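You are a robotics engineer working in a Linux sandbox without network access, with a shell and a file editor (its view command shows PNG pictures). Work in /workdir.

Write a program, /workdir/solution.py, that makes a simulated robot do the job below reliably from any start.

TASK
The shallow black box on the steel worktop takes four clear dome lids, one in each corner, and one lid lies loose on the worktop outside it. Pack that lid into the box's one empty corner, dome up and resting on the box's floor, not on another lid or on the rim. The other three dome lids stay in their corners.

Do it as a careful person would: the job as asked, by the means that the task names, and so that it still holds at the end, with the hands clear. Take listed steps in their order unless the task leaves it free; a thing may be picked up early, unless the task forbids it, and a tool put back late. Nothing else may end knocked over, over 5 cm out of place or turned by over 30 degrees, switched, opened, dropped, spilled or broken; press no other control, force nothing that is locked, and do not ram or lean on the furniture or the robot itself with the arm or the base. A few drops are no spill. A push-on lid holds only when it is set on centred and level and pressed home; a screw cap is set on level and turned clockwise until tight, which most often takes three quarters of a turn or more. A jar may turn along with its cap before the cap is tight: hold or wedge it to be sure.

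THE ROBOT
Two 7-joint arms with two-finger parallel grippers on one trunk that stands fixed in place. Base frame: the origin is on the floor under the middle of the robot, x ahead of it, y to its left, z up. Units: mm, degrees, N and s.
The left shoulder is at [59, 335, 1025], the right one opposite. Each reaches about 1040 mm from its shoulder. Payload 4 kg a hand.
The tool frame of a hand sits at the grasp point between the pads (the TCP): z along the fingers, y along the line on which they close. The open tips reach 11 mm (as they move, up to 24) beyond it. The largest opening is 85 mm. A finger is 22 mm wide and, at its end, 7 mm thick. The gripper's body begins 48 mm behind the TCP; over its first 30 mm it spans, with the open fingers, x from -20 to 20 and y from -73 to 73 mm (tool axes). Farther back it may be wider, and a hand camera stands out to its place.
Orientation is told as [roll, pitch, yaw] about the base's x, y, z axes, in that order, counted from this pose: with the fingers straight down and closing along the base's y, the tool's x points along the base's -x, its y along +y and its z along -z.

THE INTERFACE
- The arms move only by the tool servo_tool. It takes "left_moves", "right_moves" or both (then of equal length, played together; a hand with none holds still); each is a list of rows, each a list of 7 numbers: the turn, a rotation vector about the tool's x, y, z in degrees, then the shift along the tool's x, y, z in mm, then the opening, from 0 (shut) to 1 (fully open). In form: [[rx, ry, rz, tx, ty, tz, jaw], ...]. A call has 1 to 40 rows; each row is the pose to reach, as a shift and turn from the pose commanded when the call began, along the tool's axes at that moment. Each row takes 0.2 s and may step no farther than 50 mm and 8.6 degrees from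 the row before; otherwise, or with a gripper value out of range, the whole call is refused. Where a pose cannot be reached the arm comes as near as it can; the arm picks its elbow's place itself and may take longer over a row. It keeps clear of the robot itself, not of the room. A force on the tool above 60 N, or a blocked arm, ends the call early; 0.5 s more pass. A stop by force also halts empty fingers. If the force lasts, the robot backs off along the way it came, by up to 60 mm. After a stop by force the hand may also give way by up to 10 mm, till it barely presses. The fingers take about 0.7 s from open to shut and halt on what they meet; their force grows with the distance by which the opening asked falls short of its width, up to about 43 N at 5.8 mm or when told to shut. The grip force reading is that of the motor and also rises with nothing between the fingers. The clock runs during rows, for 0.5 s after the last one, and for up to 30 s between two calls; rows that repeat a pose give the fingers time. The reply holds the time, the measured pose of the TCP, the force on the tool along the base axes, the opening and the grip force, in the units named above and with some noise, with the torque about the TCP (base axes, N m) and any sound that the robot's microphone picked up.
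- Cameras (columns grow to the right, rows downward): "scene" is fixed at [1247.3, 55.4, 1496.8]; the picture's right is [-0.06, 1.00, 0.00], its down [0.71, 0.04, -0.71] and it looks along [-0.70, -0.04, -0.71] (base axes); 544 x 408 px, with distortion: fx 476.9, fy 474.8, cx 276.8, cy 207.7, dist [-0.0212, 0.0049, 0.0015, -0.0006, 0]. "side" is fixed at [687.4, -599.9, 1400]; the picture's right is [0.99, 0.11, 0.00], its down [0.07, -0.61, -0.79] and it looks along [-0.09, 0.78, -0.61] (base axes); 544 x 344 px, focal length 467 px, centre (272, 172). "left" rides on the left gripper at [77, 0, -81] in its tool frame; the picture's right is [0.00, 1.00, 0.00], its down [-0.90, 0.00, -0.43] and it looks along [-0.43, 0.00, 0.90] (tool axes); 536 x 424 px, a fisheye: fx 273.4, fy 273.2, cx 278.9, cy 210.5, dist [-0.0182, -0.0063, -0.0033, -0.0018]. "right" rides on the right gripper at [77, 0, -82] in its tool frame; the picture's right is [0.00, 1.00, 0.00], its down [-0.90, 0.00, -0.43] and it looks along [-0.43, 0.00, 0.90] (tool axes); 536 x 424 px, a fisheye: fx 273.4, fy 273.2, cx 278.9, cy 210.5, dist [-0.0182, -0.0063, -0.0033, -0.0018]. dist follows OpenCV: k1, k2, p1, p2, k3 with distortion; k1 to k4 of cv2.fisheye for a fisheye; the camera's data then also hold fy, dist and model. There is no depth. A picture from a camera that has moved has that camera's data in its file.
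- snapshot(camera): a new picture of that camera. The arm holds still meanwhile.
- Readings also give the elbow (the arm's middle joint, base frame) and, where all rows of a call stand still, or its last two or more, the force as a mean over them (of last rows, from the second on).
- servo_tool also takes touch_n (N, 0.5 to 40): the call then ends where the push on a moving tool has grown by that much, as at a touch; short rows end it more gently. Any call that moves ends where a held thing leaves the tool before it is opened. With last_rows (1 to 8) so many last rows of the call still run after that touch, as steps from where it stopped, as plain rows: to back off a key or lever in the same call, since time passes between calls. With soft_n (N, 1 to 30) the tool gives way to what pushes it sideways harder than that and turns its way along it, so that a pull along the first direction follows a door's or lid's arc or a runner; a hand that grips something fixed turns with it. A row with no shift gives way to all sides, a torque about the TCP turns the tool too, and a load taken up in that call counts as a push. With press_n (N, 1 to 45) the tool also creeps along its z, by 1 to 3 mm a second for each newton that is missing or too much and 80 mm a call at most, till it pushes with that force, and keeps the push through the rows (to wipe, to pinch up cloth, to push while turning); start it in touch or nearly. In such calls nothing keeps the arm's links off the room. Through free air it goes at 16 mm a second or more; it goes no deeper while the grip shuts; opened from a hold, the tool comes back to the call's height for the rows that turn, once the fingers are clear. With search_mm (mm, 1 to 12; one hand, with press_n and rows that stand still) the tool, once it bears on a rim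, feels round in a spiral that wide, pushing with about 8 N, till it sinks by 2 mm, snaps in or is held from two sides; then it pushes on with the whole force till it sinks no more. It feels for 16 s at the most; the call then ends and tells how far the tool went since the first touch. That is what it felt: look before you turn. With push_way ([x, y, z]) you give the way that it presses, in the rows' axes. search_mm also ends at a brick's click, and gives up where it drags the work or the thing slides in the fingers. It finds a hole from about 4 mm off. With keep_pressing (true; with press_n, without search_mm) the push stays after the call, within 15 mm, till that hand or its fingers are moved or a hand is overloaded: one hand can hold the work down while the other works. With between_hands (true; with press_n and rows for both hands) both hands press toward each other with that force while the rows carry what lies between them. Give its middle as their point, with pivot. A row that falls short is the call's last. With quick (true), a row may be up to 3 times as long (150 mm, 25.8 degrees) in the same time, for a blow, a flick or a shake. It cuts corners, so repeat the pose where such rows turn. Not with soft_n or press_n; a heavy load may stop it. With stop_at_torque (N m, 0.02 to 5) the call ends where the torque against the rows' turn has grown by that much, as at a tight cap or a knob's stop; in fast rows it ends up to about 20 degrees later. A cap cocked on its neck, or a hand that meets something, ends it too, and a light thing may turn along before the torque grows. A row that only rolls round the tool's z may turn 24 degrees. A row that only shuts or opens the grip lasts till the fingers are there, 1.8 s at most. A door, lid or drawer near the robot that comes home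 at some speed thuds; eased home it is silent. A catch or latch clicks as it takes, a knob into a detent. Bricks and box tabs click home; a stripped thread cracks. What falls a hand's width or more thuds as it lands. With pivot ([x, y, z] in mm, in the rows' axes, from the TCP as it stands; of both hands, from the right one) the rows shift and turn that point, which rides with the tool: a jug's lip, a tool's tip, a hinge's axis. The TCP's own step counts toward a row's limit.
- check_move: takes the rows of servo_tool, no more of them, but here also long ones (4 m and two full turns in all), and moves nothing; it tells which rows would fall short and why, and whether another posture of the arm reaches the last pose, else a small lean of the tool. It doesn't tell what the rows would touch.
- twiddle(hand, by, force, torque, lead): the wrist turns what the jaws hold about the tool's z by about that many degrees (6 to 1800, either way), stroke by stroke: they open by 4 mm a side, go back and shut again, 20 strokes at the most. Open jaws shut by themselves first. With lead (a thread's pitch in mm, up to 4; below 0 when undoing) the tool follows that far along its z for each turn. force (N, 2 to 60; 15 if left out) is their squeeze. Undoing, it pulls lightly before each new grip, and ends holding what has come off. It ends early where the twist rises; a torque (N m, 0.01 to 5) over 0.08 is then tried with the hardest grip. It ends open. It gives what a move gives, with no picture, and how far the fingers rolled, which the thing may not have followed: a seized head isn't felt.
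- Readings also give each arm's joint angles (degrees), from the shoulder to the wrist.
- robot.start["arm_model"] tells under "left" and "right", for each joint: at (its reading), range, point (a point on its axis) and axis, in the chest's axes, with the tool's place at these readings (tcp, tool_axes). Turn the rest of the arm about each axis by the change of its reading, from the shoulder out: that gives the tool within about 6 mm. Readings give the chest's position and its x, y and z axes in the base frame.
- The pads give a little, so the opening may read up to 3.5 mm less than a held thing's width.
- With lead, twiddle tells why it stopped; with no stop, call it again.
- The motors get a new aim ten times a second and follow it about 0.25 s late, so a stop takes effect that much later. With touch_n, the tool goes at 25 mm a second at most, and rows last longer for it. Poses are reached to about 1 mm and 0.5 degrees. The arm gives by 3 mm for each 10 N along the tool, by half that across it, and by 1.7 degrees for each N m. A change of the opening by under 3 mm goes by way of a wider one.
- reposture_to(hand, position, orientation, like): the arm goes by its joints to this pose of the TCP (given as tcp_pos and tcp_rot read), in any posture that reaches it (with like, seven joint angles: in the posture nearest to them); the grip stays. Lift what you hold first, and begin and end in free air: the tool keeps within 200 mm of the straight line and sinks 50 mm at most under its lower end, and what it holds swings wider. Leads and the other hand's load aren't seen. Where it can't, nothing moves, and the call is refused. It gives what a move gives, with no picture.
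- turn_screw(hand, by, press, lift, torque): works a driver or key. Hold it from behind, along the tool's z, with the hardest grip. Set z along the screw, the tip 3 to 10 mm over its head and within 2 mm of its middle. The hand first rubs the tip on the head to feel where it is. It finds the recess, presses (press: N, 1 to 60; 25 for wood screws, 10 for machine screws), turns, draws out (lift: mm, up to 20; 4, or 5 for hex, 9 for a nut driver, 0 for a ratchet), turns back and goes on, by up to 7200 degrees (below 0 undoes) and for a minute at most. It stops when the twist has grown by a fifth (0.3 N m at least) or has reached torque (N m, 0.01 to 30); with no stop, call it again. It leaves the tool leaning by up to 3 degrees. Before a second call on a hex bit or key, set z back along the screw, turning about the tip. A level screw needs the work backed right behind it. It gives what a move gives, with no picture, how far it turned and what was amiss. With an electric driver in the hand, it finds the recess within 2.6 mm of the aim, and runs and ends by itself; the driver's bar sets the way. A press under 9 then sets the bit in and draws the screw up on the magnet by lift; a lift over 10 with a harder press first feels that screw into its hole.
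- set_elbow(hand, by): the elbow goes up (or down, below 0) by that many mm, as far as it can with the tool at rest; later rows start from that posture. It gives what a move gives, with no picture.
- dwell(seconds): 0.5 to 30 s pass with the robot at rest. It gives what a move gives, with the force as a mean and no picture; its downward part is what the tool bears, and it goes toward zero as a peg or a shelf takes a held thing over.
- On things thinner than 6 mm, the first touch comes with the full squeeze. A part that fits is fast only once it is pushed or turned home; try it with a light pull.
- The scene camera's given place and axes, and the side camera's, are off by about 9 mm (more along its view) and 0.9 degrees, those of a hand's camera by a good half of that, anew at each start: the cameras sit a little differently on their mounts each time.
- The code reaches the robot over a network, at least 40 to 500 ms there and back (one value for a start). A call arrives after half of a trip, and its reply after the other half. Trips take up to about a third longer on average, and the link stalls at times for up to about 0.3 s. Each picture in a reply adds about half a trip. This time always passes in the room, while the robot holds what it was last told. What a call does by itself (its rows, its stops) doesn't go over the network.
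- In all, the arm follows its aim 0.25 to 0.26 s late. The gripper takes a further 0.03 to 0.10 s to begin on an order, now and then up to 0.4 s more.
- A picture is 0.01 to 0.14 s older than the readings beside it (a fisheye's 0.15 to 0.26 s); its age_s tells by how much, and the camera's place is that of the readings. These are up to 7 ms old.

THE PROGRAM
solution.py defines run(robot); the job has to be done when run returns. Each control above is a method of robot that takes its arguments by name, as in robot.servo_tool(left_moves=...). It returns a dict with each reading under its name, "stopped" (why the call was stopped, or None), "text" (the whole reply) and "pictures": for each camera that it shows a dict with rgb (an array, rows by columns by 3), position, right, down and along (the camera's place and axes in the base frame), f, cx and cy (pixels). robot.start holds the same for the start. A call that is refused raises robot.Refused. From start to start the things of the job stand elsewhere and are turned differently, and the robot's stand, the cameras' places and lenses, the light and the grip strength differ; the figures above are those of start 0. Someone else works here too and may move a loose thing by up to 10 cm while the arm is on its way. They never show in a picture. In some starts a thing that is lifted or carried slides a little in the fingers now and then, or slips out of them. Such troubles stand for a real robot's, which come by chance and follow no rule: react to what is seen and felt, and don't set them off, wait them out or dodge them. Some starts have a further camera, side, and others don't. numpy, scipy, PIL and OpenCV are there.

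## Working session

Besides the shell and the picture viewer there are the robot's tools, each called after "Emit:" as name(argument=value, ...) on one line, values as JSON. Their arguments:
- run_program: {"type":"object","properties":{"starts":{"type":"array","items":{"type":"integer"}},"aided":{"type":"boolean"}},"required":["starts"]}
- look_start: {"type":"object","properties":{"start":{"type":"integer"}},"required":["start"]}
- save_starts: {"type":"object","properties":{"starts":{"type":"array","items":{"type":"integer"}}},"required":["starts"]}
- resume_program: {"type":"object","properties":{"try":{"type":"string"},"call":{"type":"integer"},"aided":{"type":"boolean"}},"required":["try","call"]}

Start 0 reads:
time: 0.0
left_tcp_pos: [504.3, 202.2, 1031.1]
left_tcp_rot: [0.0, 0.0, 0.0]
left_ft_force: [-0.1, 1.2, 0.5]
left_wrist_torque: [-0.01, -0.03, 0.0]
left_opening: 85.2
left_finger_force: 0.0
left_joint angles: [-13.8, 29.4, -48.8, 80.6, 22.1, 79.8, 144.8]
left_elbow: [252.8, 385.6, 1390.1]
right_tcp_pos: [433.1, -154.8, 1085.1]
right_tcp_rot: [0.0, 0.0, 0.0]
right_ft_force: [0.1, -0.5, 0.1]
right_wrist_torque: [-0.02, -0.02, 0.0]
right_opening: 85.3
right_finger_force: 0.0
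right_joint angles: [-4.0, 18.0, -40.7, 82.3, 11.7, 84.0, 143.6]
right_elbow: [186.0, -345.9, 1426.6]
chest position: [-0.0, -0.1, 1024.9]
chest axes: [[1.0, 0.0, 0.0], [0.0, 1.0, 0.0], [0.0, 0.0, 1.0]]
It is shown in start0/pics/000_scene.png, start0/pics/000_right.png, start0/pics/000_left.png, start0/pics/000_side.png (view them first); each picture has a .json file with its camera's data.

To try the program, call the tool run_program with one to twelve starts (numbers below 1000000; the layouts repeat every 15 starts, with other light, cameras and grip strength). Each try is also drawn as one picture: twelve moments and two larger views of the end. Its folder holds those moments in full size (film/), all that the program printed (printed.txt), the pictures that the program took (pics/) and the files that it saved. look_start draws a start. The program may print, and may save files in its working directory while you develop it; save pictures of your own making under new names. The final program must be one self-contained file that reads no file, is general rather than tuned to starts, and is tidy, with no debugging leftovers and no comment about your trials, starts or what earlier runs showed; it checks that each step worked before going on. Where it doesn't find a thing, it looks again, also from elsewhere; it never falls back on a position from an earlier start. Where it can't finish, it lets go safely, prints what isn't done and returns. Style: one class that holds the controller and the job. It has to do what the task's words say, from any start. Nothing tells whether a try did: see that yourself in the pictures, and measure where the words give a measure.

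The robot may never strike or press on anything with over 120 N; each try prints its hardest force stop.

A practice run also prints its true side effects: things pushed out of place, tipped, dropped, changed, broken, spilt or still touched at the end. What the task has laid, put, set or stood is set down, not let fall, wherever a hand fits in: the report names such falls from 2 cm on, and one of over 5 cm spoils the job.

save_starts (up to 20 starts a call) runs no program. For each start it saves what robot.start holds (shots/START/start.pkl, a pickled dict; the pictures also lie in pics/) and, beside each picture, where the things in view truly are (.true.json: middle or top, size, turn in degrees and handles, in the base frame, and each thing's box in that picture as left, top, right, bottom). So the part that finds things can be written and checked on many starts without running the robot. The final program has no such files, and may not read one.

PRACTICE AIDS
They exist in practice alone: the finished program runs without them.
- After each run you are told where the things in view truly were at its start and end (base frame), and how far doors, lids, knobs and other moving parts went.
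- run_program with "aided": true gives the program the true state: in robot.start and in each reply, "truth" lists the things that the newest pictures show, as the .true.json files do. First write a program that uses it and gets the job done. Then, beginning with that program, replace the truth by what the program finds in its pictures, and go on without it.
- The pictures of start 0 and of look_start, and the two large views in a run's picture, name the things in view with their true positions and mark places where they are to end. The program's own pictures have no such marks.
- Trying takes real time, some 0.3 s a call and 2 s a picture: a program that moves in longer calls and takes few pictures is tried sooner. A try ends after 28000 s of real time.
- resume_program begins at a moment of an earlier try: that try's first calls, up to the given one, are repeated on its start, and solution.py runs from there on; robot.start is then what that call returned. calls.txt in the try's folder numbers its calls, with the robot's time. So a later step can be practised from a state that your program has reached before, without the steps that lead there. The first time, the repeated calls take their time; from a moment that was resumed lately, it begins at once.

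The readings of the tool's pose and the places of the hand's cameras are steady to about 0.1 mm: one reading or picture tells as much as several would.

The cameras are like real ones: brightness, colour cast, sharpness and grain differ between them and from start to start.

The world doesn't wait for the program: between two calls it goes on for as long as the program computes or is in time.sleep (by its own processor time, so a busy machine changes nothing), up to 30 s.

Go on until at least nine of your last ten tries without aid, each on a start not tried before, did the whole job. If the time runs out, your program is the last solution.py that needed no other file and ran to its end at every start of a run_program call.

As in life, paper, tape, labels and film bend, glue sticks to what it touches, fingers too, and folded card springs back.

```bash
cd /workdir; ls -laR . | head -50; cat start0/pics/*.json; nproc; free -g; python3 -c "import cv2, numpy, scipy; print(cv2.__version__, numpy.__version__, scipy.__version__)"; pip list 2>/dev/null
```

```text
.:
total 16
drwxr-xr-x  4 agent agent 4096 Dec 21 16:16 .
drwxr-xr-x 22 root  root  4096 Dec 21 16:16 ..
drwxr-xr-x  2 agent agent 4096 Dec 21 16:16 pics
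drwxr-xr-x  3 agent agent 4096 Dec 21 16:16 start0

./pics:
total 8
drwxr-xr-x 2 agent agent 4096 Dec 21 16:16 .
drwxr-xr-x 4 agent agent 4096 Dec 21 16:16 ..

./start0:
total 12
drwxr-xr-x 3 agent agent 4096 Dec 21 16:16 .
drwxr-xr-x 4 agent agent 4096 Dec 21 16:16 ..
drwxr-xr-x 2 agent agent 4096 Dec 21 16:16 pics

./start0/pics:
total 1020
drwxr-xr-x 2 agent agent   4096 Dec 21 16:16 .
drwxr-xr-x 3 agent agent   4096 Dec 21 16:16 ..
-rw-r--r-- 1 agent agent    272 Jan  1  1970 000_left.json
-rw-r--r-- 1 agent agent 263268 Jan  1  1970 000_left.png
-rw-r--r-- 1 agent agent    275 Jan  1  1970 000_right.json
-rw-r--r-- 1 agent agent 275082 Jan  1  1970 000_right.png
-rw-r--r-- 1 agent agent    273 Jan  1  1970 000_scene.json
-rw-r--r-- 1 agent agent 246411 Jan  1  1970 000_scene.png
-rw-r--r-- 1 agent agent    195 Jan  1  1970 000_side.json
-rw-r--r-- 1 agent agent 222879 Jan  1  1970 000_side.png
{"position": [427.3, 202.9, 1113.4], "right": [-0.001, 1.0, -0.0015], "down": [0.9028, 0.0016, 0.4302], "along": [0.4302, -0.001, -0.9028], "f": 273.4, "cx": 278.9, "cy": 210.5, "fy": 273.2, "dist": [-0.0182, -0.0063, -0.0033, -0.0018], "model": "fisheye", "age_s": 0.242}{"position": [357.0, -154.0, 1166.7], "right": [-0.0011, 1.0, -0.0013], "down": [0.9029, 0.0015, 0.4297], "along": [0.4297, -0.0007, -0.9029], "f": 273.4, "cx": 278.9, "cy": 210.5, "fy": 273.2, "dist": [-0.0182, -0.0063, -0.0033, -0.0018], "model": "fisheye", "age_s": 0.203}{"position": [1247.3, 55.4, 1496.8], "right": [-0.0598, 0.9982, 0.0], "down": [0.707, 0.0423, -0.706], "along": [-0.7047, -0.0422, -0.7082], "f": 476.9, "cx": 276.8, "cy": 207.7, "fy": 474.8, "dist": [-0.0212, 0.0049, 0.0015, -0.0006, 0], "model": "radial", "age_s": 0.113}{"position": [687.4, -599.9, 1400.0], "right": [0.9941, 0.1082, 0.0],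 "down": [0.0665, -0.6112, -0.7887], "along": [-0.0853, 0.784, -0.6148], "f": 467.4, "cx": 272.0, "cy": 172.0, "age_s": 0.072}2
               total        used        free      shared  buff/cache   available
Mem:               3           0           3           0           0           3
Swap:              0           0           0
4.12.0 2.3.5 1.16.1
```

View /workdir/start0/pics/000_scene.png

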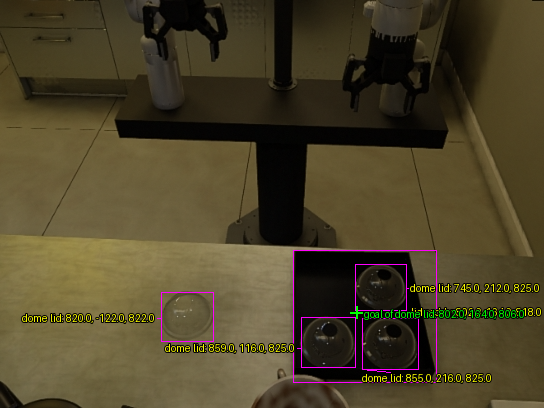

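View /workdir/start0/pics/000_right.png

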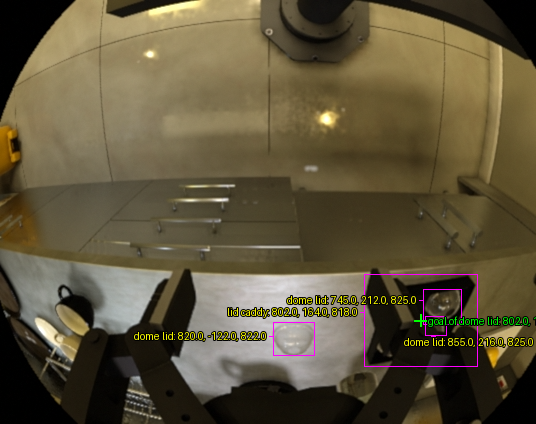

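View /workdir/start0/pics/000_left.png

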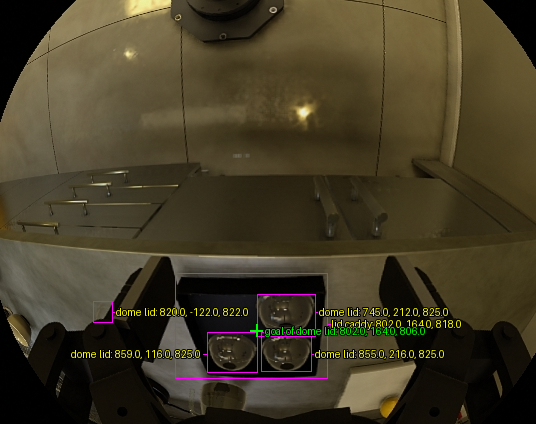

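View /workdir/start0/pics/000_side.png

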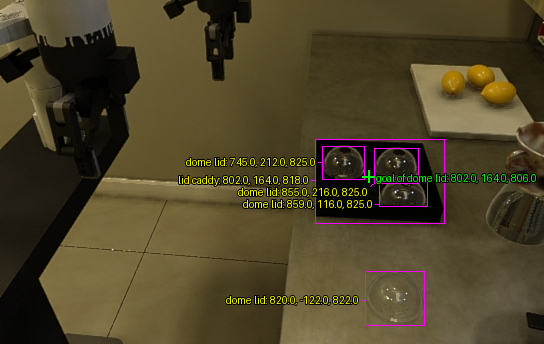

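Emit:
save_starts(starts=[0,1,2,3,4,5,6,7,8,9,10,11,12,13,14,15,16,17,18,19])

```text
shots/0: start.pkl, pics/000_scene.true.json, pics/000_right.true.json, pics/000_left.true.json, pics/000_side.true.json
shots/1: start.pkl, pics/000_scene.true.json, pics/000_right.true.json, pics/000_left.true.json, pics/000_side.true.json
shots/2: start.pkl, pics/000_scene.true.json, pics/000_right.true.json, pics/000_left.true.json, pics/000_side.true.json
shots/3: start.pkl, pics/000_scene.true.json, pics/000_right.true.json, pics/000_left.true.json, pics/000_side.true.json
shots/4: start.pkl, pics/000_scene.true.json, pics/000_right.true.json, pics/000_left.true.json, pics/000_side.true.json
shots/5: start.pkl, pics/000_scene.true.json, pics/000_right.true.json, pics/000_left.true.json, pics/000_side.true.json
shots/6: start.pkl, pics/000_scene.true.json, pics/000_right.true.json, pics/000_left.true.json, pics/000_side.true.json
shots/7: start.pkl, pics/000_scene.true.json, pics/000_right.true.json, pics/000_left.true.json, pics/000_side.true.json
shots/8: start.pkl, pics/000_scene.true.json, pics/000_right.true.json, pics/000_left.true.json, pics/000_side.true.json
shots/9: start.pkl, pics/000_scene.true.json, pics/000_right.true.json, pics/000_left.true.json, pics/000_side.true.json
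shots/10: start.pkl, pics/000_scene.true.json, pics/000_right.true.json, pics/000_left.true.json, pics/000_side.true.json
shots/11: start.pkl, pics/000_scene.true.json, pics/000_right.true.json, pics/000_left.true.json, pics/000_side.true.json
shots/12: start.pkl, pics/000_scene.true.json, pics/000_right.true.json, pics/000_left.true.json, pics/000_side.true.json
shots/13: start.pkl, pics/000_scene.true.json, pics/000_right.true.json, pics/000_left.true.json, pics/000_side.true.json
shots/14: start.pkl, pics/000_scene.true.json, pics/000_right.true.json, pics/000_left.true.json, pics/000_side.true.json
shots/15: start.pkl, pics/000_scene.true.json, pics/000_right.true.json, pics/000_left.true.json, pics/000_side.true.json
shots/16: start.pkl, pics/000_scene.true.json, pics/000_right.true.json, pics/000_left.true.json, pics/000_side.true.json
shots/17: start.pkl, pics/000_scene.true.json, pics/000_right.true.json, pics/000_left.true.json, pics/000_side.true.json
shots/18: start.pkl, pics/000_scene.true.json, pics/000_right.true.json, pics/000_left.true.json, pics/000_side.true.json
shots/19: start.pkl, pics/000_scene.true.json, pics/000_right.true.json, pics/000_left.true.json, pics/000_side.true.json
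```

```bash
cd /workdir; ls shots/0/pics; cat shots/0/pics/000_scene.true.json; echo; python3 -c "
import pickle
s=pickle.load(open('shots/0/start.pkl','rb'))
for k,v in s.items():
    if k=='pictures':
        for c,p in v.items(): print(c,{a:(b if a!='rgb' else b.shape) for a,b in p.items()})
    else: print(k,repr(v))
"
python3 - <<'E'
import json,pickle
for i in range(20):
    t=json.load(open(f'/workdir/shots/{i}/pics/000_scene.true.json'))
    s=pickle.load(open(f'/workdir/shots/{i}/start.pkl','rb'))
    print(i, s['left_tcp_pos'], s['right_tcp_pos'], s['chest position'], {c:(p['rgb'].shape, p['position']) for c,p in s['pictures'].items() if c in('scene','side')})
    print('   ',t)
E
```

```text
000_left.json
000_left.png
000_left.true.json
000_right.json
000_right.png
000_right.true.json
000_scene.json
000_scene.png
000_scene.true.json
000_side.json
000_side.png
000_side.true.json
{"time_s": 0.0, "things": [{"name": "dome lid", "centre": [820.0, -122.0, 822.0], "size": [89.0, 89.0, 44.0], "yaw": -117.0, "tilt": 0, "foot_top_z": [800.0, 843.0], "box": [161, 292, 213, 341]}, {"name": "lid caddy", "centre": [802.0, 164.0, 818.0], "size": [230.0, 210.0, 36.0], "yaw": 2.0, "tilt": 0, "foot_top_z": [800.0, 836.0], "box": [293, 250, 436, 382]}, {"name": "dome lid", "centre": [745.0, 212.0, 825.0], "size": [89.0, 89.0, 44.0], "yaw": 2.0, "tilt": 0, "foot_top_z": [803.0, 846.0], "box": [355, 264, 406, 310]}, {"name": "dome lid", "centre": [855.0, 216.0, 825.0], "size": [89.0, 89.0, 44.0], "yaw": 2.0, "tilt": 0, "foot_top_z": [803.0, 846.0], "box": [362, 318, 418, 369]}, {"name": "dome lid", "centre": [859.0, 116.0, 825.0], "size": [89.0, 89.0, 44.0], "yaw": 2.0, "tilt": 0, "foot_top_z": [803.0, 846.0], "box": [301, 317, 355, 367]}]}
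stopped None
text 'time: 0.0\nleft_tcp_pos: [504.3, 202.2, 1031.1]\nleft_tcp_rot: [0.0, 0.0, 0.0]\nleft_ft_force: [-0.1, 1.2, 0.5]\nleft_wrist_torque: [-0.01, -0.03, 0.0]\nleft_opening: 85.2\nleft_finger_force: 0.0\nleft_joint angles: [-13.8, 29.4, -48.8, 80.6, 22.1, 79.8, 144.8]\nleft_elbow: [252.8, 385.6, 1390.1]\nright_tcp_pos: [433.1, -154.8, 1085.1]\nright_tcp_rot: [0.0, 0.0, 0.0]\nright_ft_force: [0.1, -0.5, 0.1]\nright_wrist_torque: [-0.02, -0.02, 0.0]\nright_opening: 85.3\nright_finger_force: 0.0\nright_joint angles: [-4.0, 18.0, -40.7, 82.3, 11.7, 84.0, 143.6]\nright_elbow: [186.0, -345.9, 1426.6]\nchest position: [-0.0, -0.1, 1024.9]\nchest axes: [[1.0, 0.0, 0.0], [0.0, 1.0, 0.0], [0.0, 0.0, 1.0]]'
time 0.0
left_tcp_pos [504.3, 202.2, 1031.1]
left_tcp_rot [0.0, 0.0, 0.0]
left_ft_force [-0.1, 1.2, 0.5]
left_wrist_torque [-0.01, -0.03, 0.0]
left_opening 85.2
left_finger_force 0.0
left_joint angles [-13.8, 29.4, -48.8, 80.6, 22.1, 79.8, 144.8]
left_elbow [252.8, 385.6, 1390.1]
right_tcp_pos [433.1, -154.8, 1085.1]
right_tcp_rot [0.0, 0.0, 0.0]
right_ft_force [0.1, -0.5, 0.1]
right_wrist_torque [-0.02, -0.02, 0.0]
right_opening 85.3
right_finger_force 0.0
right_joint angles [-4.0, 18.0, -40.7, 82.3, 11.7, 84.0, 143.6]
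right_elbow [186.0, -345.9, 1426.6]
chest position [-0.0, -0.1, 1024.9]
chest axes [[1.0, 0.0, 0.0], [0.0, 1.0, 0.0], [0.0, 0.0, 1.0]]
scene {'position': array([1247.3,   55.4, 1496.8]), 'right': array([-0.0598,  0.9982,  0.    ]), 'down': array([ 0.707 ,  0.0423, -0.706 ]), 'along': array([-0.7047, -0.0422, -0.7082]), 'f': 476.9, 'cx': 276.8, 'cy': 207.7, 'fy': 474.8, 'dist': array([-0.0212,  0.0049,  0.0015, -0.0006,  0.    ]), 'model': 'radial', 'age_s': 0.113, 'rgb': (408, 544, 3)}
right {'position': array([ 357. , -154. , 1166.7]), 'right': array([-0.0011,  1.    , -0.0013]), 'down': array([0.9029, 0.0015, 0.4297]), 'along': array([ 4.297e-01, -7.000e-04, -9.029e-01]), 'f': 273.4, 'cx': 278.9, 'cy': 210.5, 'fy': 273.2, 'dist': array([-0.0182, -0.0063, -0.0033, -0.0018]), 'model': 'fisheye', 'age_s': 0.203, 'rgb': (424, 536, 3)}
left {'position': array([ 427.3,  202.9, 1113.4]), 'right': array([-0.001 ,  1.    , -0.0015]), 'down': array([0.9028, 0.0016, 0.4302]), 'along': array([ 0.4302, -0.001 , -0.9028]), 'f': 273.4, 'cx': 278.9, 'cy': 210.5, 'fy': 273.2, 'dist': array([-0.0182, -0.0063, -0.0033, -0.0018]), 'model': 'fisheye', 'age_s': 0.242, 'rgb': (424, 536, 3)}
side {'position': array([ 687.4, -599.9, 1400. ]), 'right': array([0.9941, 0.1082, 0.    ]), 'down': array([ 0.0665, -0.6112, -0.7887]), 'along': array([-0.0853,  0.784 , -0.6148]), 'f': 467.4, 'cx': 272.0, 'cy': 172.0, 'age_s': 0.072, 'rgb': (344, 544, 3)}
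arm_model {'left': {'at': [-13.82, 29.38, -48.82, 80.63, 22.05, 79.82, 144.84], 'range': [[-175.0, 175.0], [-126.0, 126.0], [-175.0, 175.0], [2.0, 145.0], [-175.0, 175.0], [-117.0, 117.0], [-175.0, 175.0]], 'point': [[60.0, 330.0, -128.4], [58.7, 335.2, 0.0], [157.4, 366.1, 183.3], [254.6, 385.6, 369.0], [419.3, 262.4, 334.5], [504.4, 202.3, 315.8], [504.3, 202.2, 148.3]], 'axis': [[0.0, 0.0, -1.0], [-0.2389, 0.971, 0.0], [0.4764, 0.1172, 0.8714], [0.4795, 0.7961, -0.3692], [0.8047, -0.5667, -0.1768], [0.5759, 0.8176, 0.0003], [0.0001, 0.0004, -1.0]], 'slides': [False, False, False, False, False, False, False], 'tcp': [504.3, 202.2, 6.3], 'tool_axes': [[-1.0, 0.0, -0.0001], [0.0, 1.0, 0.0004], [0.0001, 0.0004, -1.0]]}, 'right': {'at': [-4.04, 18.0, -40.66, 82.3, 11.67, 83.97, 143.57], 'range': [[-175.0, 175.0], [-126.0, 126.0], [-175.0, 175.0], [2.0, 145.0], [-175.0, 175.0], [-117.0, 117.0], [-175.0, 175.0]], 'point': [[60.0, -330.0, -128.4], [59.6, -335.4, 0.0], [124.0, -346.3, 200.1], [185.2, -345.8, 401.5], [348.4, -217.5, 380.9], [433.0, -154.8, 369.8], [432.9, -154.6, 202.3]], 'axis': [[0.0, 0.0, 1.0], [0.0704, 0.9975, 0.0], [-0.3082, 0.0218, -0.9511], [-0.5647, 0.8004, 0.2013], [-0.8, -0.5908, 0.1048], [-0.5941, 0.8044, 0.0001], [-0.0001, -0.0002, 1.0]], 'slides': [False, False, False, False, False, False, False], 'tcp': [433.0, -154.6, 60.3], 'tool_axes': [[-1.0, -0.0003, -0.0001], [-0.0003, 1.0, 0.0002], [0.0001, 0.0002, -1.0]]}}
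0 [504.3, 202.2, 1031.1] [433.1, -154.8, 1085.1] [-0.0, -0.1, 1024.9] {'scene': ((408, 544, 3), array([1247.3,   55.4, 1496.8])), 'side': ((344, 544, 3), array([ 687.4, -599.9, 1400. ]))}
    {'time_s': 0.0, 'things': [{'name': 'dome lid', 'centre': [820.0, -122.0, 822.0], 'size': [89.0, 89.0, 44.0], 'yaw': -117.0, 'tilt': 0, 'foot_top_z': [800.0, 843.0], 'box': [161, 292, 213, 341]}, {'name': 'lid caddy', 'centre': [802.0, 164.0, 818.0], 'size': [230.0, 210.0, 36.0], 'yaw': 2.0, 'tilt': 0, 'foot_top_z': [800.0, 836.0], 'box': [293, 250, 436, 382]}, {'name': 'dome lid', 'centre': [745.0, 212.0, 825.0], 'size': [89.0, 89.0, 44.0], 'yaw': 2.0, 'tilt': 0, 'foot_top_z': [803.0, 846.0], 'box': [355, 264, 406, 310]}, {'name': 'dome lid', 'centre': [855.0, 216.0, 825.0], 'size': [89.0, 89.0, 44.0], 'yaw': 2.0, 'tilt': 0, 'foot_top_z': [803.0, 846.0], 'box': [362, 318, 418, 369]}, {'name': 'dome lid', 'centre': [859.0, 116.0, 825.0], 'size': [89.0, 89.0, 44.0], 'yaw': 2.0, 'tilt': 0, 'foot_top_z': [803.0, 846.0], 'box': [301, 317, 355, 367]}]}
1 [489.8, 235.6, 1068.5] [306.2, -576.2, 1065.2] [0.0, -0.0, 1024.7] {'scene': ((408, 544, 3), array([1080.8, -629.9, 1750.8])), 'side': ((344, 544, 3), array([1357.4,  492.6, 1491.7]))}
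    {'time_s': 0.0, 'things': [{'name': 'dome lid', 'centre': [808.0, -329.0, 822.0], 'size': [89.0, 89.0, 44.0], 'yaw': -158.0, 'tilt': 0, 'foot_top_z': [800.0, 843.0], 'box': [273, 296, 308, 330]}, {'name': 'lid caddy', 'centre': [852.0, 292.0, 818.0], 'size': [230.0, 210.0, 36.0], 'yaw': -102.0, 'tilt': 0, 'foot_top_z': [800.0, 836.0], 'box': [394, 157, 500, 237]}, {'name': 'dome lid', 'centre': [792.0, 249.0, 825.0], 'size': [89.0, 89.0, 44.0], 'yaw': -102.0, 'tilt': 0, 'foot_top_z': [803.0, 846.0], 'box': [406, 180, 435, 204]}]}
2 [526.7, 343.0, 1019.6] [428.6, -628.1, 1042.0] [-0.1, -0.1, 1024.9] {'scene': ((408, 544, 3), array([1202.6, -795.3, 1475.4])), 'side': ((344, 544, 3), array([1297.1,  390.7, 1530.6]))}
    {'time_s': 0.0, 'things': [{'name': 'dome lid', 'centre': [803.0, -130.0, 822.0], 'size': [89.0, 89.0, 44.0], 'yaw': -83.0, 'tilt': 0, 'foot_top_z': [800.0, 843.0], 'box': [362, 281, 402, 316]}, {'name': 'lid caddy', 'centre': [773.0, 253.0, 818.0], 'size': [230.0, 210.0, 36.0], 'yaw': -176.0, 'tilt': 0, 'foot_top_z': [800.0, 836.0], 'box': [401, 193, 519, 267]}, {'name': 'dome lid', 'centre': [715.0, 299.0, 825.0], 'size': [89.0, 89.0, 44.0], 'yaw': -176.0, 'tilt': 0, 'foot_top_z': [803.0, 846.0], 'box': [432, 200, 464, 225]}, {'name': 'dome lid', 'centre': [722.0, 199.0, 825.0], 'size': [89.0, 89.0, 44.0], 'yaw': -176.0, 'tilt': 0, 'foot_top_z': [803.0, 846.0], 'box': [416, 214, 448, 237]}, {'name': 'dome lid', 'centre': [831.0, 207.0, 825.0], 'size': [89.0, 89.0, 44.0], 'yaw': -176.0, 'tilt': 0, 'foot_top_z': [803.0, 846.0], 'box': [454, 229, 489, 253]}, {'name': 'coffee cup', 'centre': [761.0, -587.0, 834.0], 'size': [144.0, 107.0, 69.0], 'yaw': -178.0, 'tilt': 0, 'foot_top_z': [800.0, 869.0], 'handles': [[694.0, -589.0, 845.0]], 'box': [162, 365, 232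, 418]}]}
3 [488.6, 393.1, 1026.7] [468.6, -572.8, 1103.6] [-0.2, 0.1, 1024.9] {'scene': ((408, 544, 3), array([ 816.7,  643.2, 1784.1])), 'side': ((344, 544, 3), array([1600.7, -164.4, 2053. ]))}
    {'time_s': 0.0, 'things': [{'name': 'dome lid', 'centre': [766.0, -25.0, 822.0], 'size': [89.0, 89.0, 44.0], 'yaw': -31.0, 'tilt': 0, 'foot_top_z': [800.0, 843.0], 'box': [218, 209, 243, 231]}, {'name': 'lid caddy', 'centre': [808.0, 373.0, 818.0], 'size': [230.0, 210.0, 36.0], 'yaw': 120.0, 'tilt': 0, 'foot_top_z': [800.0, 836.0], 'box': [194, 280, 308, 399]}, {'name': 'dome lid', 'centre': [737.0, 395.0, 825.0], 'size': [89.0, 89.0, 44.0], 'yaw': 120.0, 'tilt': 0, 'foot_top_z': [803.0, 846.0], 'box': [263, 319, 295, 352]}, {'name': 'dome lid', 'centre': [793.0, 300.0, 825.0], 'size': [89.0, 89.0, 44.0], 'yaw': 120.0, 'tilt': 0, 'foot_top_z': [803.0, 846.0], 'box': [235, 295, 266, 325]}, {'name': 'dome lid', 'centre': [824.0, 446.0, 825.0], 'size': [89.0, 89.0, 44.0], 'yaw': 120.0, 'tilt': 0, 'foot_top_z': [803.0, 846.0], 'box': [239, 347, 272, 383]}, {'name': 'coffee cup', 'centre': [811.0, -537.0, 834.0], 'size': [144.0, 107.0, 69.0], 'yaw': -178.0, 'tilt': 0, 'foot_top_z': [800.0, 869.0], 'handles': [[744.0, -539.0, 845.0]], 'box': [169, 112, 204, 137]}]}
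4 [424.1, 177.7, 1119.8] [412.2, -204.3, 1096.3] [0.1, -0.0, 1024.8] {'scene': ((408, 544, 3), array([1207.4,  -17.5, 1551.5])), 'side': ((344, 544, 3), array([ 888.9, -530.2, 1551.5]))}
    {'time_s': 0.0, 'things': [{'name': 'dome lid', 'centre': [777.0, -207.0, 822.0], 'size': [89.0, 89.0, 44.0], 'yaw': 65.0, 'tilt': 0, 'foot_top_z': [800.0, 843.0], 'box': [161, 280, 211, 325]}, {'name': 'lid caddy', 'centre': [792.0, 77.0, 818.0], 'size': [230.0, 210.0, 36.0], 'yaw': 7.0, 'tilt': 0, 'foot_top_z': [800.0, 836.0], 'box': [280, 252, 424, 387]}, {'name': 'dome lid', 'centre': [732.0, 120.0, 825.0], 'size': [89.0, 89.0, 44.0], 'yaw': 6.0, 'tilt': 0, 'foot_top_z': [803.0, 846.0], 'box': [342, 267, 391, 311]}]}
5 [499.8, 213.1, 1036.4] [419.2, -638.5, 1025.9] [0.1, 0.1, 1024.7] {'scene': ((408, 544, 3), array([ 960.7,  714.9, 1582.8])), 'side': ((344, 544, 3), array([1433.5, -671.9, 1515.4]))}
    {'time_s': 0.0, 'things': [{'name': 'dome lid', 'centre': [853.0, -204.0, 822.0], 'size': [89.0, 89.0, 44.0], 'yaw': 100.0, 'tilt': 0, 'foot_top_z': [800.0, 843.0], 'box': [187, 183, 218, 209]}, {'name': 'lid caddy', 'centre': [901.0, 291.0, 818.0], 'size': [230.0, 210.0, 36.0], 'yaw': -11.0, 'tilt': 0, 'foot_top_z': [800.0, 836.0], 'box': [170, 291, 296, 410]}, {'name': 'dome lid', 'centre': [857.0, 351.0, 825.0], 'size': [89.0, 89.0, 44.0], 'yaw': -11.0, 'tilt': 0, 'foot_top_z': [803.0, 846.0], 'box': [238, 345, 283, 389]}]}
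6 [501.4, 209.6, 1031.9] [412.9, -645.7, 1021.7] [0.0, 0.0, 1024.9] {'scene': ((408, 544, 3), array([1153.9,  675.2, 1536.6])), 'side': ((344, 544, 3), array([1851.7,  215.8, 1748. ]))}
    {'time_s': 0.0, 'things': [{'name': 'dome lid', 'centre': [829.0, -258.0, 822.0], 'size': [89.0, 89.0, 44.0], 'yaw': -46.0, 'tilt': 0, 'foot_top_z': [800.0, 843.0], 'box': [164, 180, 197, 207]}, {'name': 'lid caddy', 'centre': [903.0, 309.0, 818.0], 'size': [230.0, 210.0, 36.0], 'yaw': 6.0, 'tilt': 0, 'foot_top_z': [800.0, 836.0], 'box': [191, 288, 366, 420]}, {'name': 'dome lid', 'centre': [843.0, 353.0, 825.0], 'size': [89.0, 89.0, 44.0], 'yaw': 6.0, 'tilt': 0, 'foot_top_z': [803.0, 846.0], 'box': [294, 340, 343, 388]}]}
7 [491.6, 231.8, 1037.3] [469.7, -273.7, 1073.1] [0.1, -0.0, 1024.9] {'scene': ((408, 544, 3), array([ 810.9,  644.4, 1441. ])), 'side': ((344, 544, 3), array([ 972.2, -938.7, 1640.8]))}
    {'time_s': 0.0, 'things': [{'name': 'dome lid', 'centre': [797.0, -180.0, 822.0], 'size': [89.0, 89.0, 44.0], 'yaw': -99.0, 'tilt': 0, 'foot_top_z': [800.0, 843.0], 'box': [167, 185, 212, 222]}, {'name': 'lid caddy', 'centre': [866.0, 116.0, 818.0], 'size': [230.0, 210.0, 36.0], 'yaw': 95.0, 'tilt': 0, 'foot_top_z': [800.0, 836.0], 'box': [83, 250, 246, 414]}, {'name': 'dome lid', 'centre': [811.0, 166.0, 825.0], 'size': [89.0, 89.0, 44.0], 'yaw': 95.0, 'tilt': 0, 'foot_top_z': [803.0, 846.0], 'box': [169, 318, 230, 372]}, {'name': 'dome lid', 'centre': [821.0, 57.0, 825.0], 'size': [89.0, 89.0, 44.0], 'yaw': 95.0, 'tilt': 0, 'foot_top_z': [803.0, 846.0], 'box': [160, 268, 214, 316]}]}
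8 [369.5, 71.7, 1129.4] [520.8, -371.5, 1028.0] [-0.1, -0.1, 1024.7] {'scene': ((408, 544, 3), array([ 941.9,  415.1, 1522.2])), 'side': ((344, 544, 3), array([ 851.8, -733.9, 1522.5]))}
    {'time_s': 0.0, 'things': [{'name': 'dome lid', 'centre': [801.0, -279.0, 822.0], 'size': [89.0, 89.0, 44.0], 'yaw': 141.0, 'tilt': 0, 'foot_top_z': [800.0, 843.0], 'box': [104, 223, 154, 266]}, {'name': 'lid caddy', 'centre': [823.0, -28.0, 818.0], 'size': [230.0, 210.0, 36.0], 'yaw': 7.0, 'tilt': 0, 'foot_top_z': [800.0, 836.0], 'box': [73, 262, 284, 418]}, {'name': 'coffee cup', 'centre': [811.0, -587.0, 834.0], 'size': [144.0, 107.0, 69.0], 'yaw': -178.0, 'tilt': 0, 'foot_top_z': [800.0, 869.0], 'handles': [[744.0, -589.0, 845.0]], 'box': [24, 123, 96, 172]}]}
9 [450.9, 90.5, 1040.5] [500.8, -372.0, 1066.3] [-0.1, -0.1, 1024.6] {'scene': ((408, 544, 3), array([1035.8, -563.2, 1596.8])), 'side': ((344, 544, 3), array([1053.3,  336.3, 1597.4]))}
    {'time_s': 0.0, 'things': [{'name': 'dome lid', 'centre': [840.0, -368.0, 822.0], 'size': [89.0, 89.0, 44.0], 'yaw': -126.0, 'tilt': 0, 'foot_top_z': [800.0, 843.0], 'box': [236, 303, 280, 346]}, {'name': 'lid caddy', 'centre': [888.0, 62.0, 818.0], 'size': [230.0, 210.0, 36.0], 'yaw': 124.0, 'tilt': 0, 'foot_top_z': [800.0, 836.0], 'box': [345, 158, 443, 249]}, {'name': 'dome lid', 'centre': [816.0, 79.0, 825.0], 'size': [89.0, 89.0, 44.0], 'yaw': 124.0, 'tilt': 0, 'foot_top_z': [803.0, 846.0], 'box': [349, 168, 385, 199]}]}
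10 [455.1, 297.0, 1079.4] [513.8, -176.7, 1034.9] [-0.0, -0.1, 1024.8] {'scene': ((408, 544, 3), array([1009.1, -396.3, 1613. ])), 'side': ((344, 544, 3), array([1341.8,  482.1, 1514.4]))}
    {'time_s': 0.0, 'things': [{'name': 'dome lid', 'centre': [931.0, -135.0, 822.0], 'size': [89.0, 89.0, 44.0], 'yaw': 10.0, 'tilt': 0, 'foot_top_z': [800.0, 843.0], 'box': [304, 315, 347, 358]}, {'name': 'lid caddy', 'centre': [829.0, 334.0, 818.0], 'size': [230.0, 210.0, 36.0], 'yaw': 123.0, 'tilt': 0, 'foot_top_z': [800.0, 836.0], 'box': [347, 138, 436, 214]}, {'name': 'dome lid', 'centre': [757.0, 353.0, 825.0], 'size': [89.0, 89.0, 44.0], 'yaw': 123.0, 'tilt': 0, 'foot_top_z': [803.0, 846.0], 'box': [352, 146, 383, 174]}, {'name': 'dome lid', 'centre': [817.0, 261.0, 825.0], 'size': [89.0, 89.0, 44.0], 'yaw': 123.0, 'tilt': 0, 'foot_top_z': [803.0, 846.0], 'box': [353, 175, 387, 202]}]}
11 [446.3, 309.7, 1097.0] [444.0, -118.7, 1122.9] [0.1, 0.1, 1024.7] {'scene': ((408, 544, 3), array([1230.5,  124.2, 1607.2])), 'side': ((344, 544, 3), array([ 700.1,  602.1, 1641.1]))}
    {'time_s': 0.0, 'things': [{'name': 'dome lid', 'centre': [777.0, -5.0, 822.0], 'size': [89.0, 89.0, 44.0], 'yaw': 40.0, 'tilt': 0, 'foot_top_z': [800.0, 843.0], 'box': [193, 263, 237, 304]}, {'name': 'lid caddy', 'centre': [837.0, 239.0, 818.0], 'size': [230.0, 210.0, 36.0], 'yaw': -172.0, 'tilt': 0, 'foot_top_z': [800.0, 836.0], 'box': [277, 248, 413, 378]}, {'name': 'dome lid', 'centre': [776.0, 281.0, 825.0], 'size': [89.0, 89.0, 44.0], 'yaw': -172.0, 'tilt': 0, 'foot_top_z': [803.0, 846.0], 'box': [335, 263, 378, 303]}]}
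12 [474.8, 385.6, 1089.5] [523.8, -144.2, 1029.9] [0.2, -0.2, 1024.8] {'scene': ((408, 544, 3), array([ 809. ,  776. , 1446.7])), 'side': ((344, 544, 3), array([1198.9, -528.9, 1751.3]))}
    {'time_s': 0.0, 'things': [{'name': 'dome lid', 'centre': [802.0, 63.0, 822.0], 'size': [89.0, 89.0, 44.0], 'yaw': -37.0, 'tilt': 0, 'foot_top_z': [800.0, 843.0], 'box': [151, 193, 198, 232]}, {'name': 'lid caddy', 'centre': [832.0, 321.0, 818.0], 'size': [230.0, 210.0, 36.0], 'yaw': 94.0, 'tilt': 0, 'foot_top_z': [800.0, 836.0], 'box': [96, 246, 264, 418]}, {'name': 'dome lid', 'centre': [779.0, 373.0, 825.0], 'size': [89.0, 89.0, 44.0], 'yaw': 94.0, 'tilt': 0, 'foot_top_z': [803.0, 846.0], 'box': [186, 318, 246, 374]}, {'name': 'dome lid', 'centre': [786.0, 263.0, 825.0], 'size': [89.0, 89.0, 44.0], 'yaw': 94.0, 'tilt': 0, 'foot_top_z': [803.0, 846.0], 'box': [173, 265, 226, 315]}]}
13 [467.7, 276.3, 1053.9] [507.7, -193.4, 1025.4] [-0.0, -0.2, 1024.8] {'scene': ((408, 544, 3), array([1139.2, -208.1, 1602.2])), 'side': ((344, 544, 3), array([ 902.2,  777.1, 1428.7]))}
    {'time_s': 0.0, 'things': [{'name': 'dome lid', 'centre': [812.0, -91.0, 822.0], 'size': [89.0, 89.0, 44.0], 'yaw': -71.0, 'tilt': 0, 'foot_top_z': [800.0, 843.0], 'box': [222, 304, 272, 352]}, {'name': 'lid caddy', 'centre': [830.0, 290.0, 818.0], 'size': [230.0, 210.0, 36.0], 'yaw': -159.0, 'tilt': 0, 'foot_top_z': [800.0, 836.0], 'box': [343, 179, 501, 319]}, {'name': 'dome lid', 'centre': [761.0, 316.0, 825.0], 'size': [89.0, 89.0, 44.0], 'yaw': -159.0, 'tilt': 0, 'foot_top_z': [803.0, 846.0], 'box': [387, 196, 430, 234]}, {'name': 'dome lid', 'centre': [797.0, 223.0, 825.0], 'size': [89.0, 89.0, 44.0], 'yaw': -159.0, 'tilt': 0, 'foot_top_z': [803.0, 846.0], 'box': [361, 227, 406, 267]}]}
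14 [428.0, 168.4, 1124.3] [384.2, -674.1, 1032.5] [0.1, 0.1, 1025.1] {'scene': ((408, 544, 3), array([1338.3, -678.3, 1591.9])), 'side': ((344, 544, 3), array([ 922.7,  683.7, 1518. ]))}
    {'time_s': 0.0, 'things': [{'name': 'dome lid', 'centre': [785.0, -311.0, 822.0], 'size': [89.0, 89.0, 44.0], 'yaw': 65.0, 'tilt': 0, 'foot_top_z': [800.0, 843.0], 'box': [263, 292, 299, 326]}, {'name': 'lid caddy', 'centre': [871.0, 220.0, 818.0], 'size': [230.0, 210.0, 36.0], 'yaw': -96.0, 'tilt': 0, 'foot_top_z': [800.0, 836.0], 'box': [400, 212, 518, 291]}]}
15 [426.8, 171.2, 1088.2] [436.0, -146.3, 1066.5] [0.1, -0.0, 1024.9] {'scene': ((408, 544, 3), array([1229.6,   -5.5, 1512.8])), 'side': ((344, 544, 3), array([ 728.9,  660.5, 1442.9]))}
    {'time_s': 0.0, 'things': [{'name': 'dome lid', 'centre': [820.0, -122.0, 822.0], 'size': [89.0, 89.0, 44.0], 'yaw': -117.0, 'tilt': 0, 'foot_top_z': [800.0, 843.0], 'box': [175, 304, 227, 354]}, {'name': 'lid caddy', 'centre': [802.0, 164.0, 818.0], 'size': [230.0, 210.0, 36.0], 'yaw': 2.0, 'tilt': 0, 'foot_top_z': [800.0, 836.0], 'box': [298, 242, 454, 378]}, {'name': 'dome lid', 'centre': [745.0, 212.0, 825.0], 'size': [89.0, 89.0, 44.0], 'yaw': 2.0, 'tilt': 0, 'foot_top_z': [803.0, 846.0], 'box': [363, 256, 412, 301]}]}
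16 [492.1, 230.2, 1035.9] [394.8, -663.3, 1033.7] [0.0, -0.1, 1024.8] {'scene': ((408, 544, 3), array([ 915.4,  518.1, 1792.1])), 'side': ((344, 544, 3), array([1396.6, -374.7, 1720. ]))}
    {'time_s': 0.0, 'things': [{'name': 'dome lid', 'centre': [808.0, -329.0, 822.0], 'size': [89.0, 89.0, 44.0], 'yaw': -158.0, 'tilt': 0, 'foot_top_z': [800.0, 843.0], 'box': [194, 170, 218, 190]}, {'name': 'lid caddy', 'centre': [852.0, 292.0, 818.0], 'size': [230.0, 210.0, 36.0], 'yaw': -102.0, 'tilt': 0, 'foot_top_z': [800.0, 836.0], 'box': [220, 292, 317, 402]}, {'name': 'dome lid', 'centre': [792.0, 249.0, 825.0], 'size': [89.0, 89.0, 44.0], 'yaw': -102.0, 'tilt': 0, 'foot_top_z': [803.0, 846.0], 'box': [263, 305, 295, 337]}, {'name': 'dome lid', 'centre': [889.0, 228.0, 825.0], 'size': [89.0, 89.0, 44.0], 'yaw': -102.0, 'tilt': 0, 'foot_top_z': [803.0, 846.0], 'box': [228, 314, 260, 346]}]}
17 [479.3, 256.1, 1058.1] [330.3, -549.8, 1090.2] [-0.0, 0.0, 1024.8] {'scene': ((408, 544, 3), array([ 887.9, -702.1, 1703.8])), 'side': ((344, 544, 3), array([1383.6,  259.4, 1484.7]))}
    {'time_s': 0.0, 'things': [{'name': 'dome lid', 'centre': [803.0, -130.0, 822.0], 'size': [89.0, 89.0, 44.0], 'yaw': -83.0, 'tilt': 0, 'foot_top_z': [800.0, 843.0], 'box': [380, 288, 420, 325]}, {'name': 'lid caddy', 'centre': [773.0, 253.0, 818.0], 'size': [230.0, 210.0, 36.0], 'yaw': -176.0, 'tilt': 0, 'foot_top_z': [800.0, 836.0], 'box': [397, 154, 508, 243]}, {'name': 'dome lid', 'centre': [715.0, 299.0, 825.0], 'size': [89.0, 89.0, 44.0], 'yaw': -176.0, 'tilt': 0, 'foot_top_z': [803.0, 846.0], 'box': [422, 165, 454, 192]}, {'name': 'dome lid', 'centre': [722.0, 199.0, 825.0], 'size': [89.0, 89.0, 44.0], 'yaw': -176.0, 'tilt': 0, 'foot_top_z': [803.0, 846.0], 'box': [409, 186, 443, 214]}, {'name': 'dome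 lid', 'centre': [831.0, 207.0, 825.0], 'size': [89.0, 89.0, 44.0], 'yaw': -176.0, 'tilt': 0, 'foot_top_z': [803.0, 846.0], 'box': [449, 202, 485, 230]}]}
18 [394.2, 236.7, 1103.9] [450.8, -90.8, 1039.0] [0.2, 0.1, 1025.0] {'scene': ((408, 544, 3), array([1375.9,  308.6, 1401.4])), 'side': ((344, 544, 3), array([1473.1, -396.7, 1581.7]))}
    {'time_s': 0.0, 'things': [{'name': 'dome lid', 'centre': [766.0, -25.0, 822.0], 'size': [89.0, 89.0, 44.0], 'yaw': -31.0, 'tilt': 0, 'foot_top_z': [800.0, 843.0], 'box': [110, 250, 162, 294]}, {'name': 'lid caddy', 'centre': [808.0, 373.0, 818.0], 'size': [230.0, 210.0, 36.0], 'yaw': 120.0, 'tilt': 0, 'foot_top_z': [800.0, 836.0], 'box': [276, 243, 477, 396]}]}
19 [424.9, 175.6, 1074.9] [492.8, -229.7, 1056.7] [-0.0, -0.1, 1024.7] {'scene': ((408, 544, 3), array([1065.9, -563.1, 1389.9])), 'side': ((344, 544, 3), array([ 766.7,  636.7, 1353.8]))}
    {'time_s': 0.0, 'things': [{'name': 'dome lid', 'centre': [777.0, -207.0, 822.0], 'size': [89.0, 89.0, 44.0], 'yaw': 65.0, 'tilt': 0, 'foot_top_z': [800.0, 843.0], 'box': [249, 304, 306, 358]}, {'name': 'lid caddy', 'centre': [792.0, 77.0, 818.0], 'size': [230.0, 210.0, 36.0], 'yaw': 6.0, 'tilt': 0, 'foot_top_z': [800.0, 836.0], 'box': [300, 184, 462, 305]}, {'name': 'dome lid', 'centre': [732.0, 120.0, 825.0], 'size': [89.0, 89.0, 44.0], 'yaw': 6.0, 'tilt': 0, 'foot_top_z': [803.0, 846.0], 'box': [343, 197, 388, 233]}]}
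```

```bash
cd /workdir; mkdir -p viz; python3 - <<'E'
import pickle, numpy as np, cv2
for cam in ['scene','side']:
  for k,rng in enumerate([range(0,9),range(9,18)]):
    ims=[]
    for i in rng:
        s=pickle.load(open(f'shots/{i}/start.pkl','rb'))
        im=np.zeros((408,544,3),np.uint8)
        p=s['pictures'][cam]['rgb']
        im[:p.shape[0],:p.shape[1]]=p[:408,:544]
        im=im[:,:,::-1].copy()
        cv2.putText(im,str(i),(5,25),0,0.8,(0,255,255),2)
        ims.append(im)
    cv2.imwrite(f'viz/{cam}{k}.png',np.vstack([np.hstack(ims[r*3:r*3+3]) for r in range(3)]))
E
```

```text
(no output)
```

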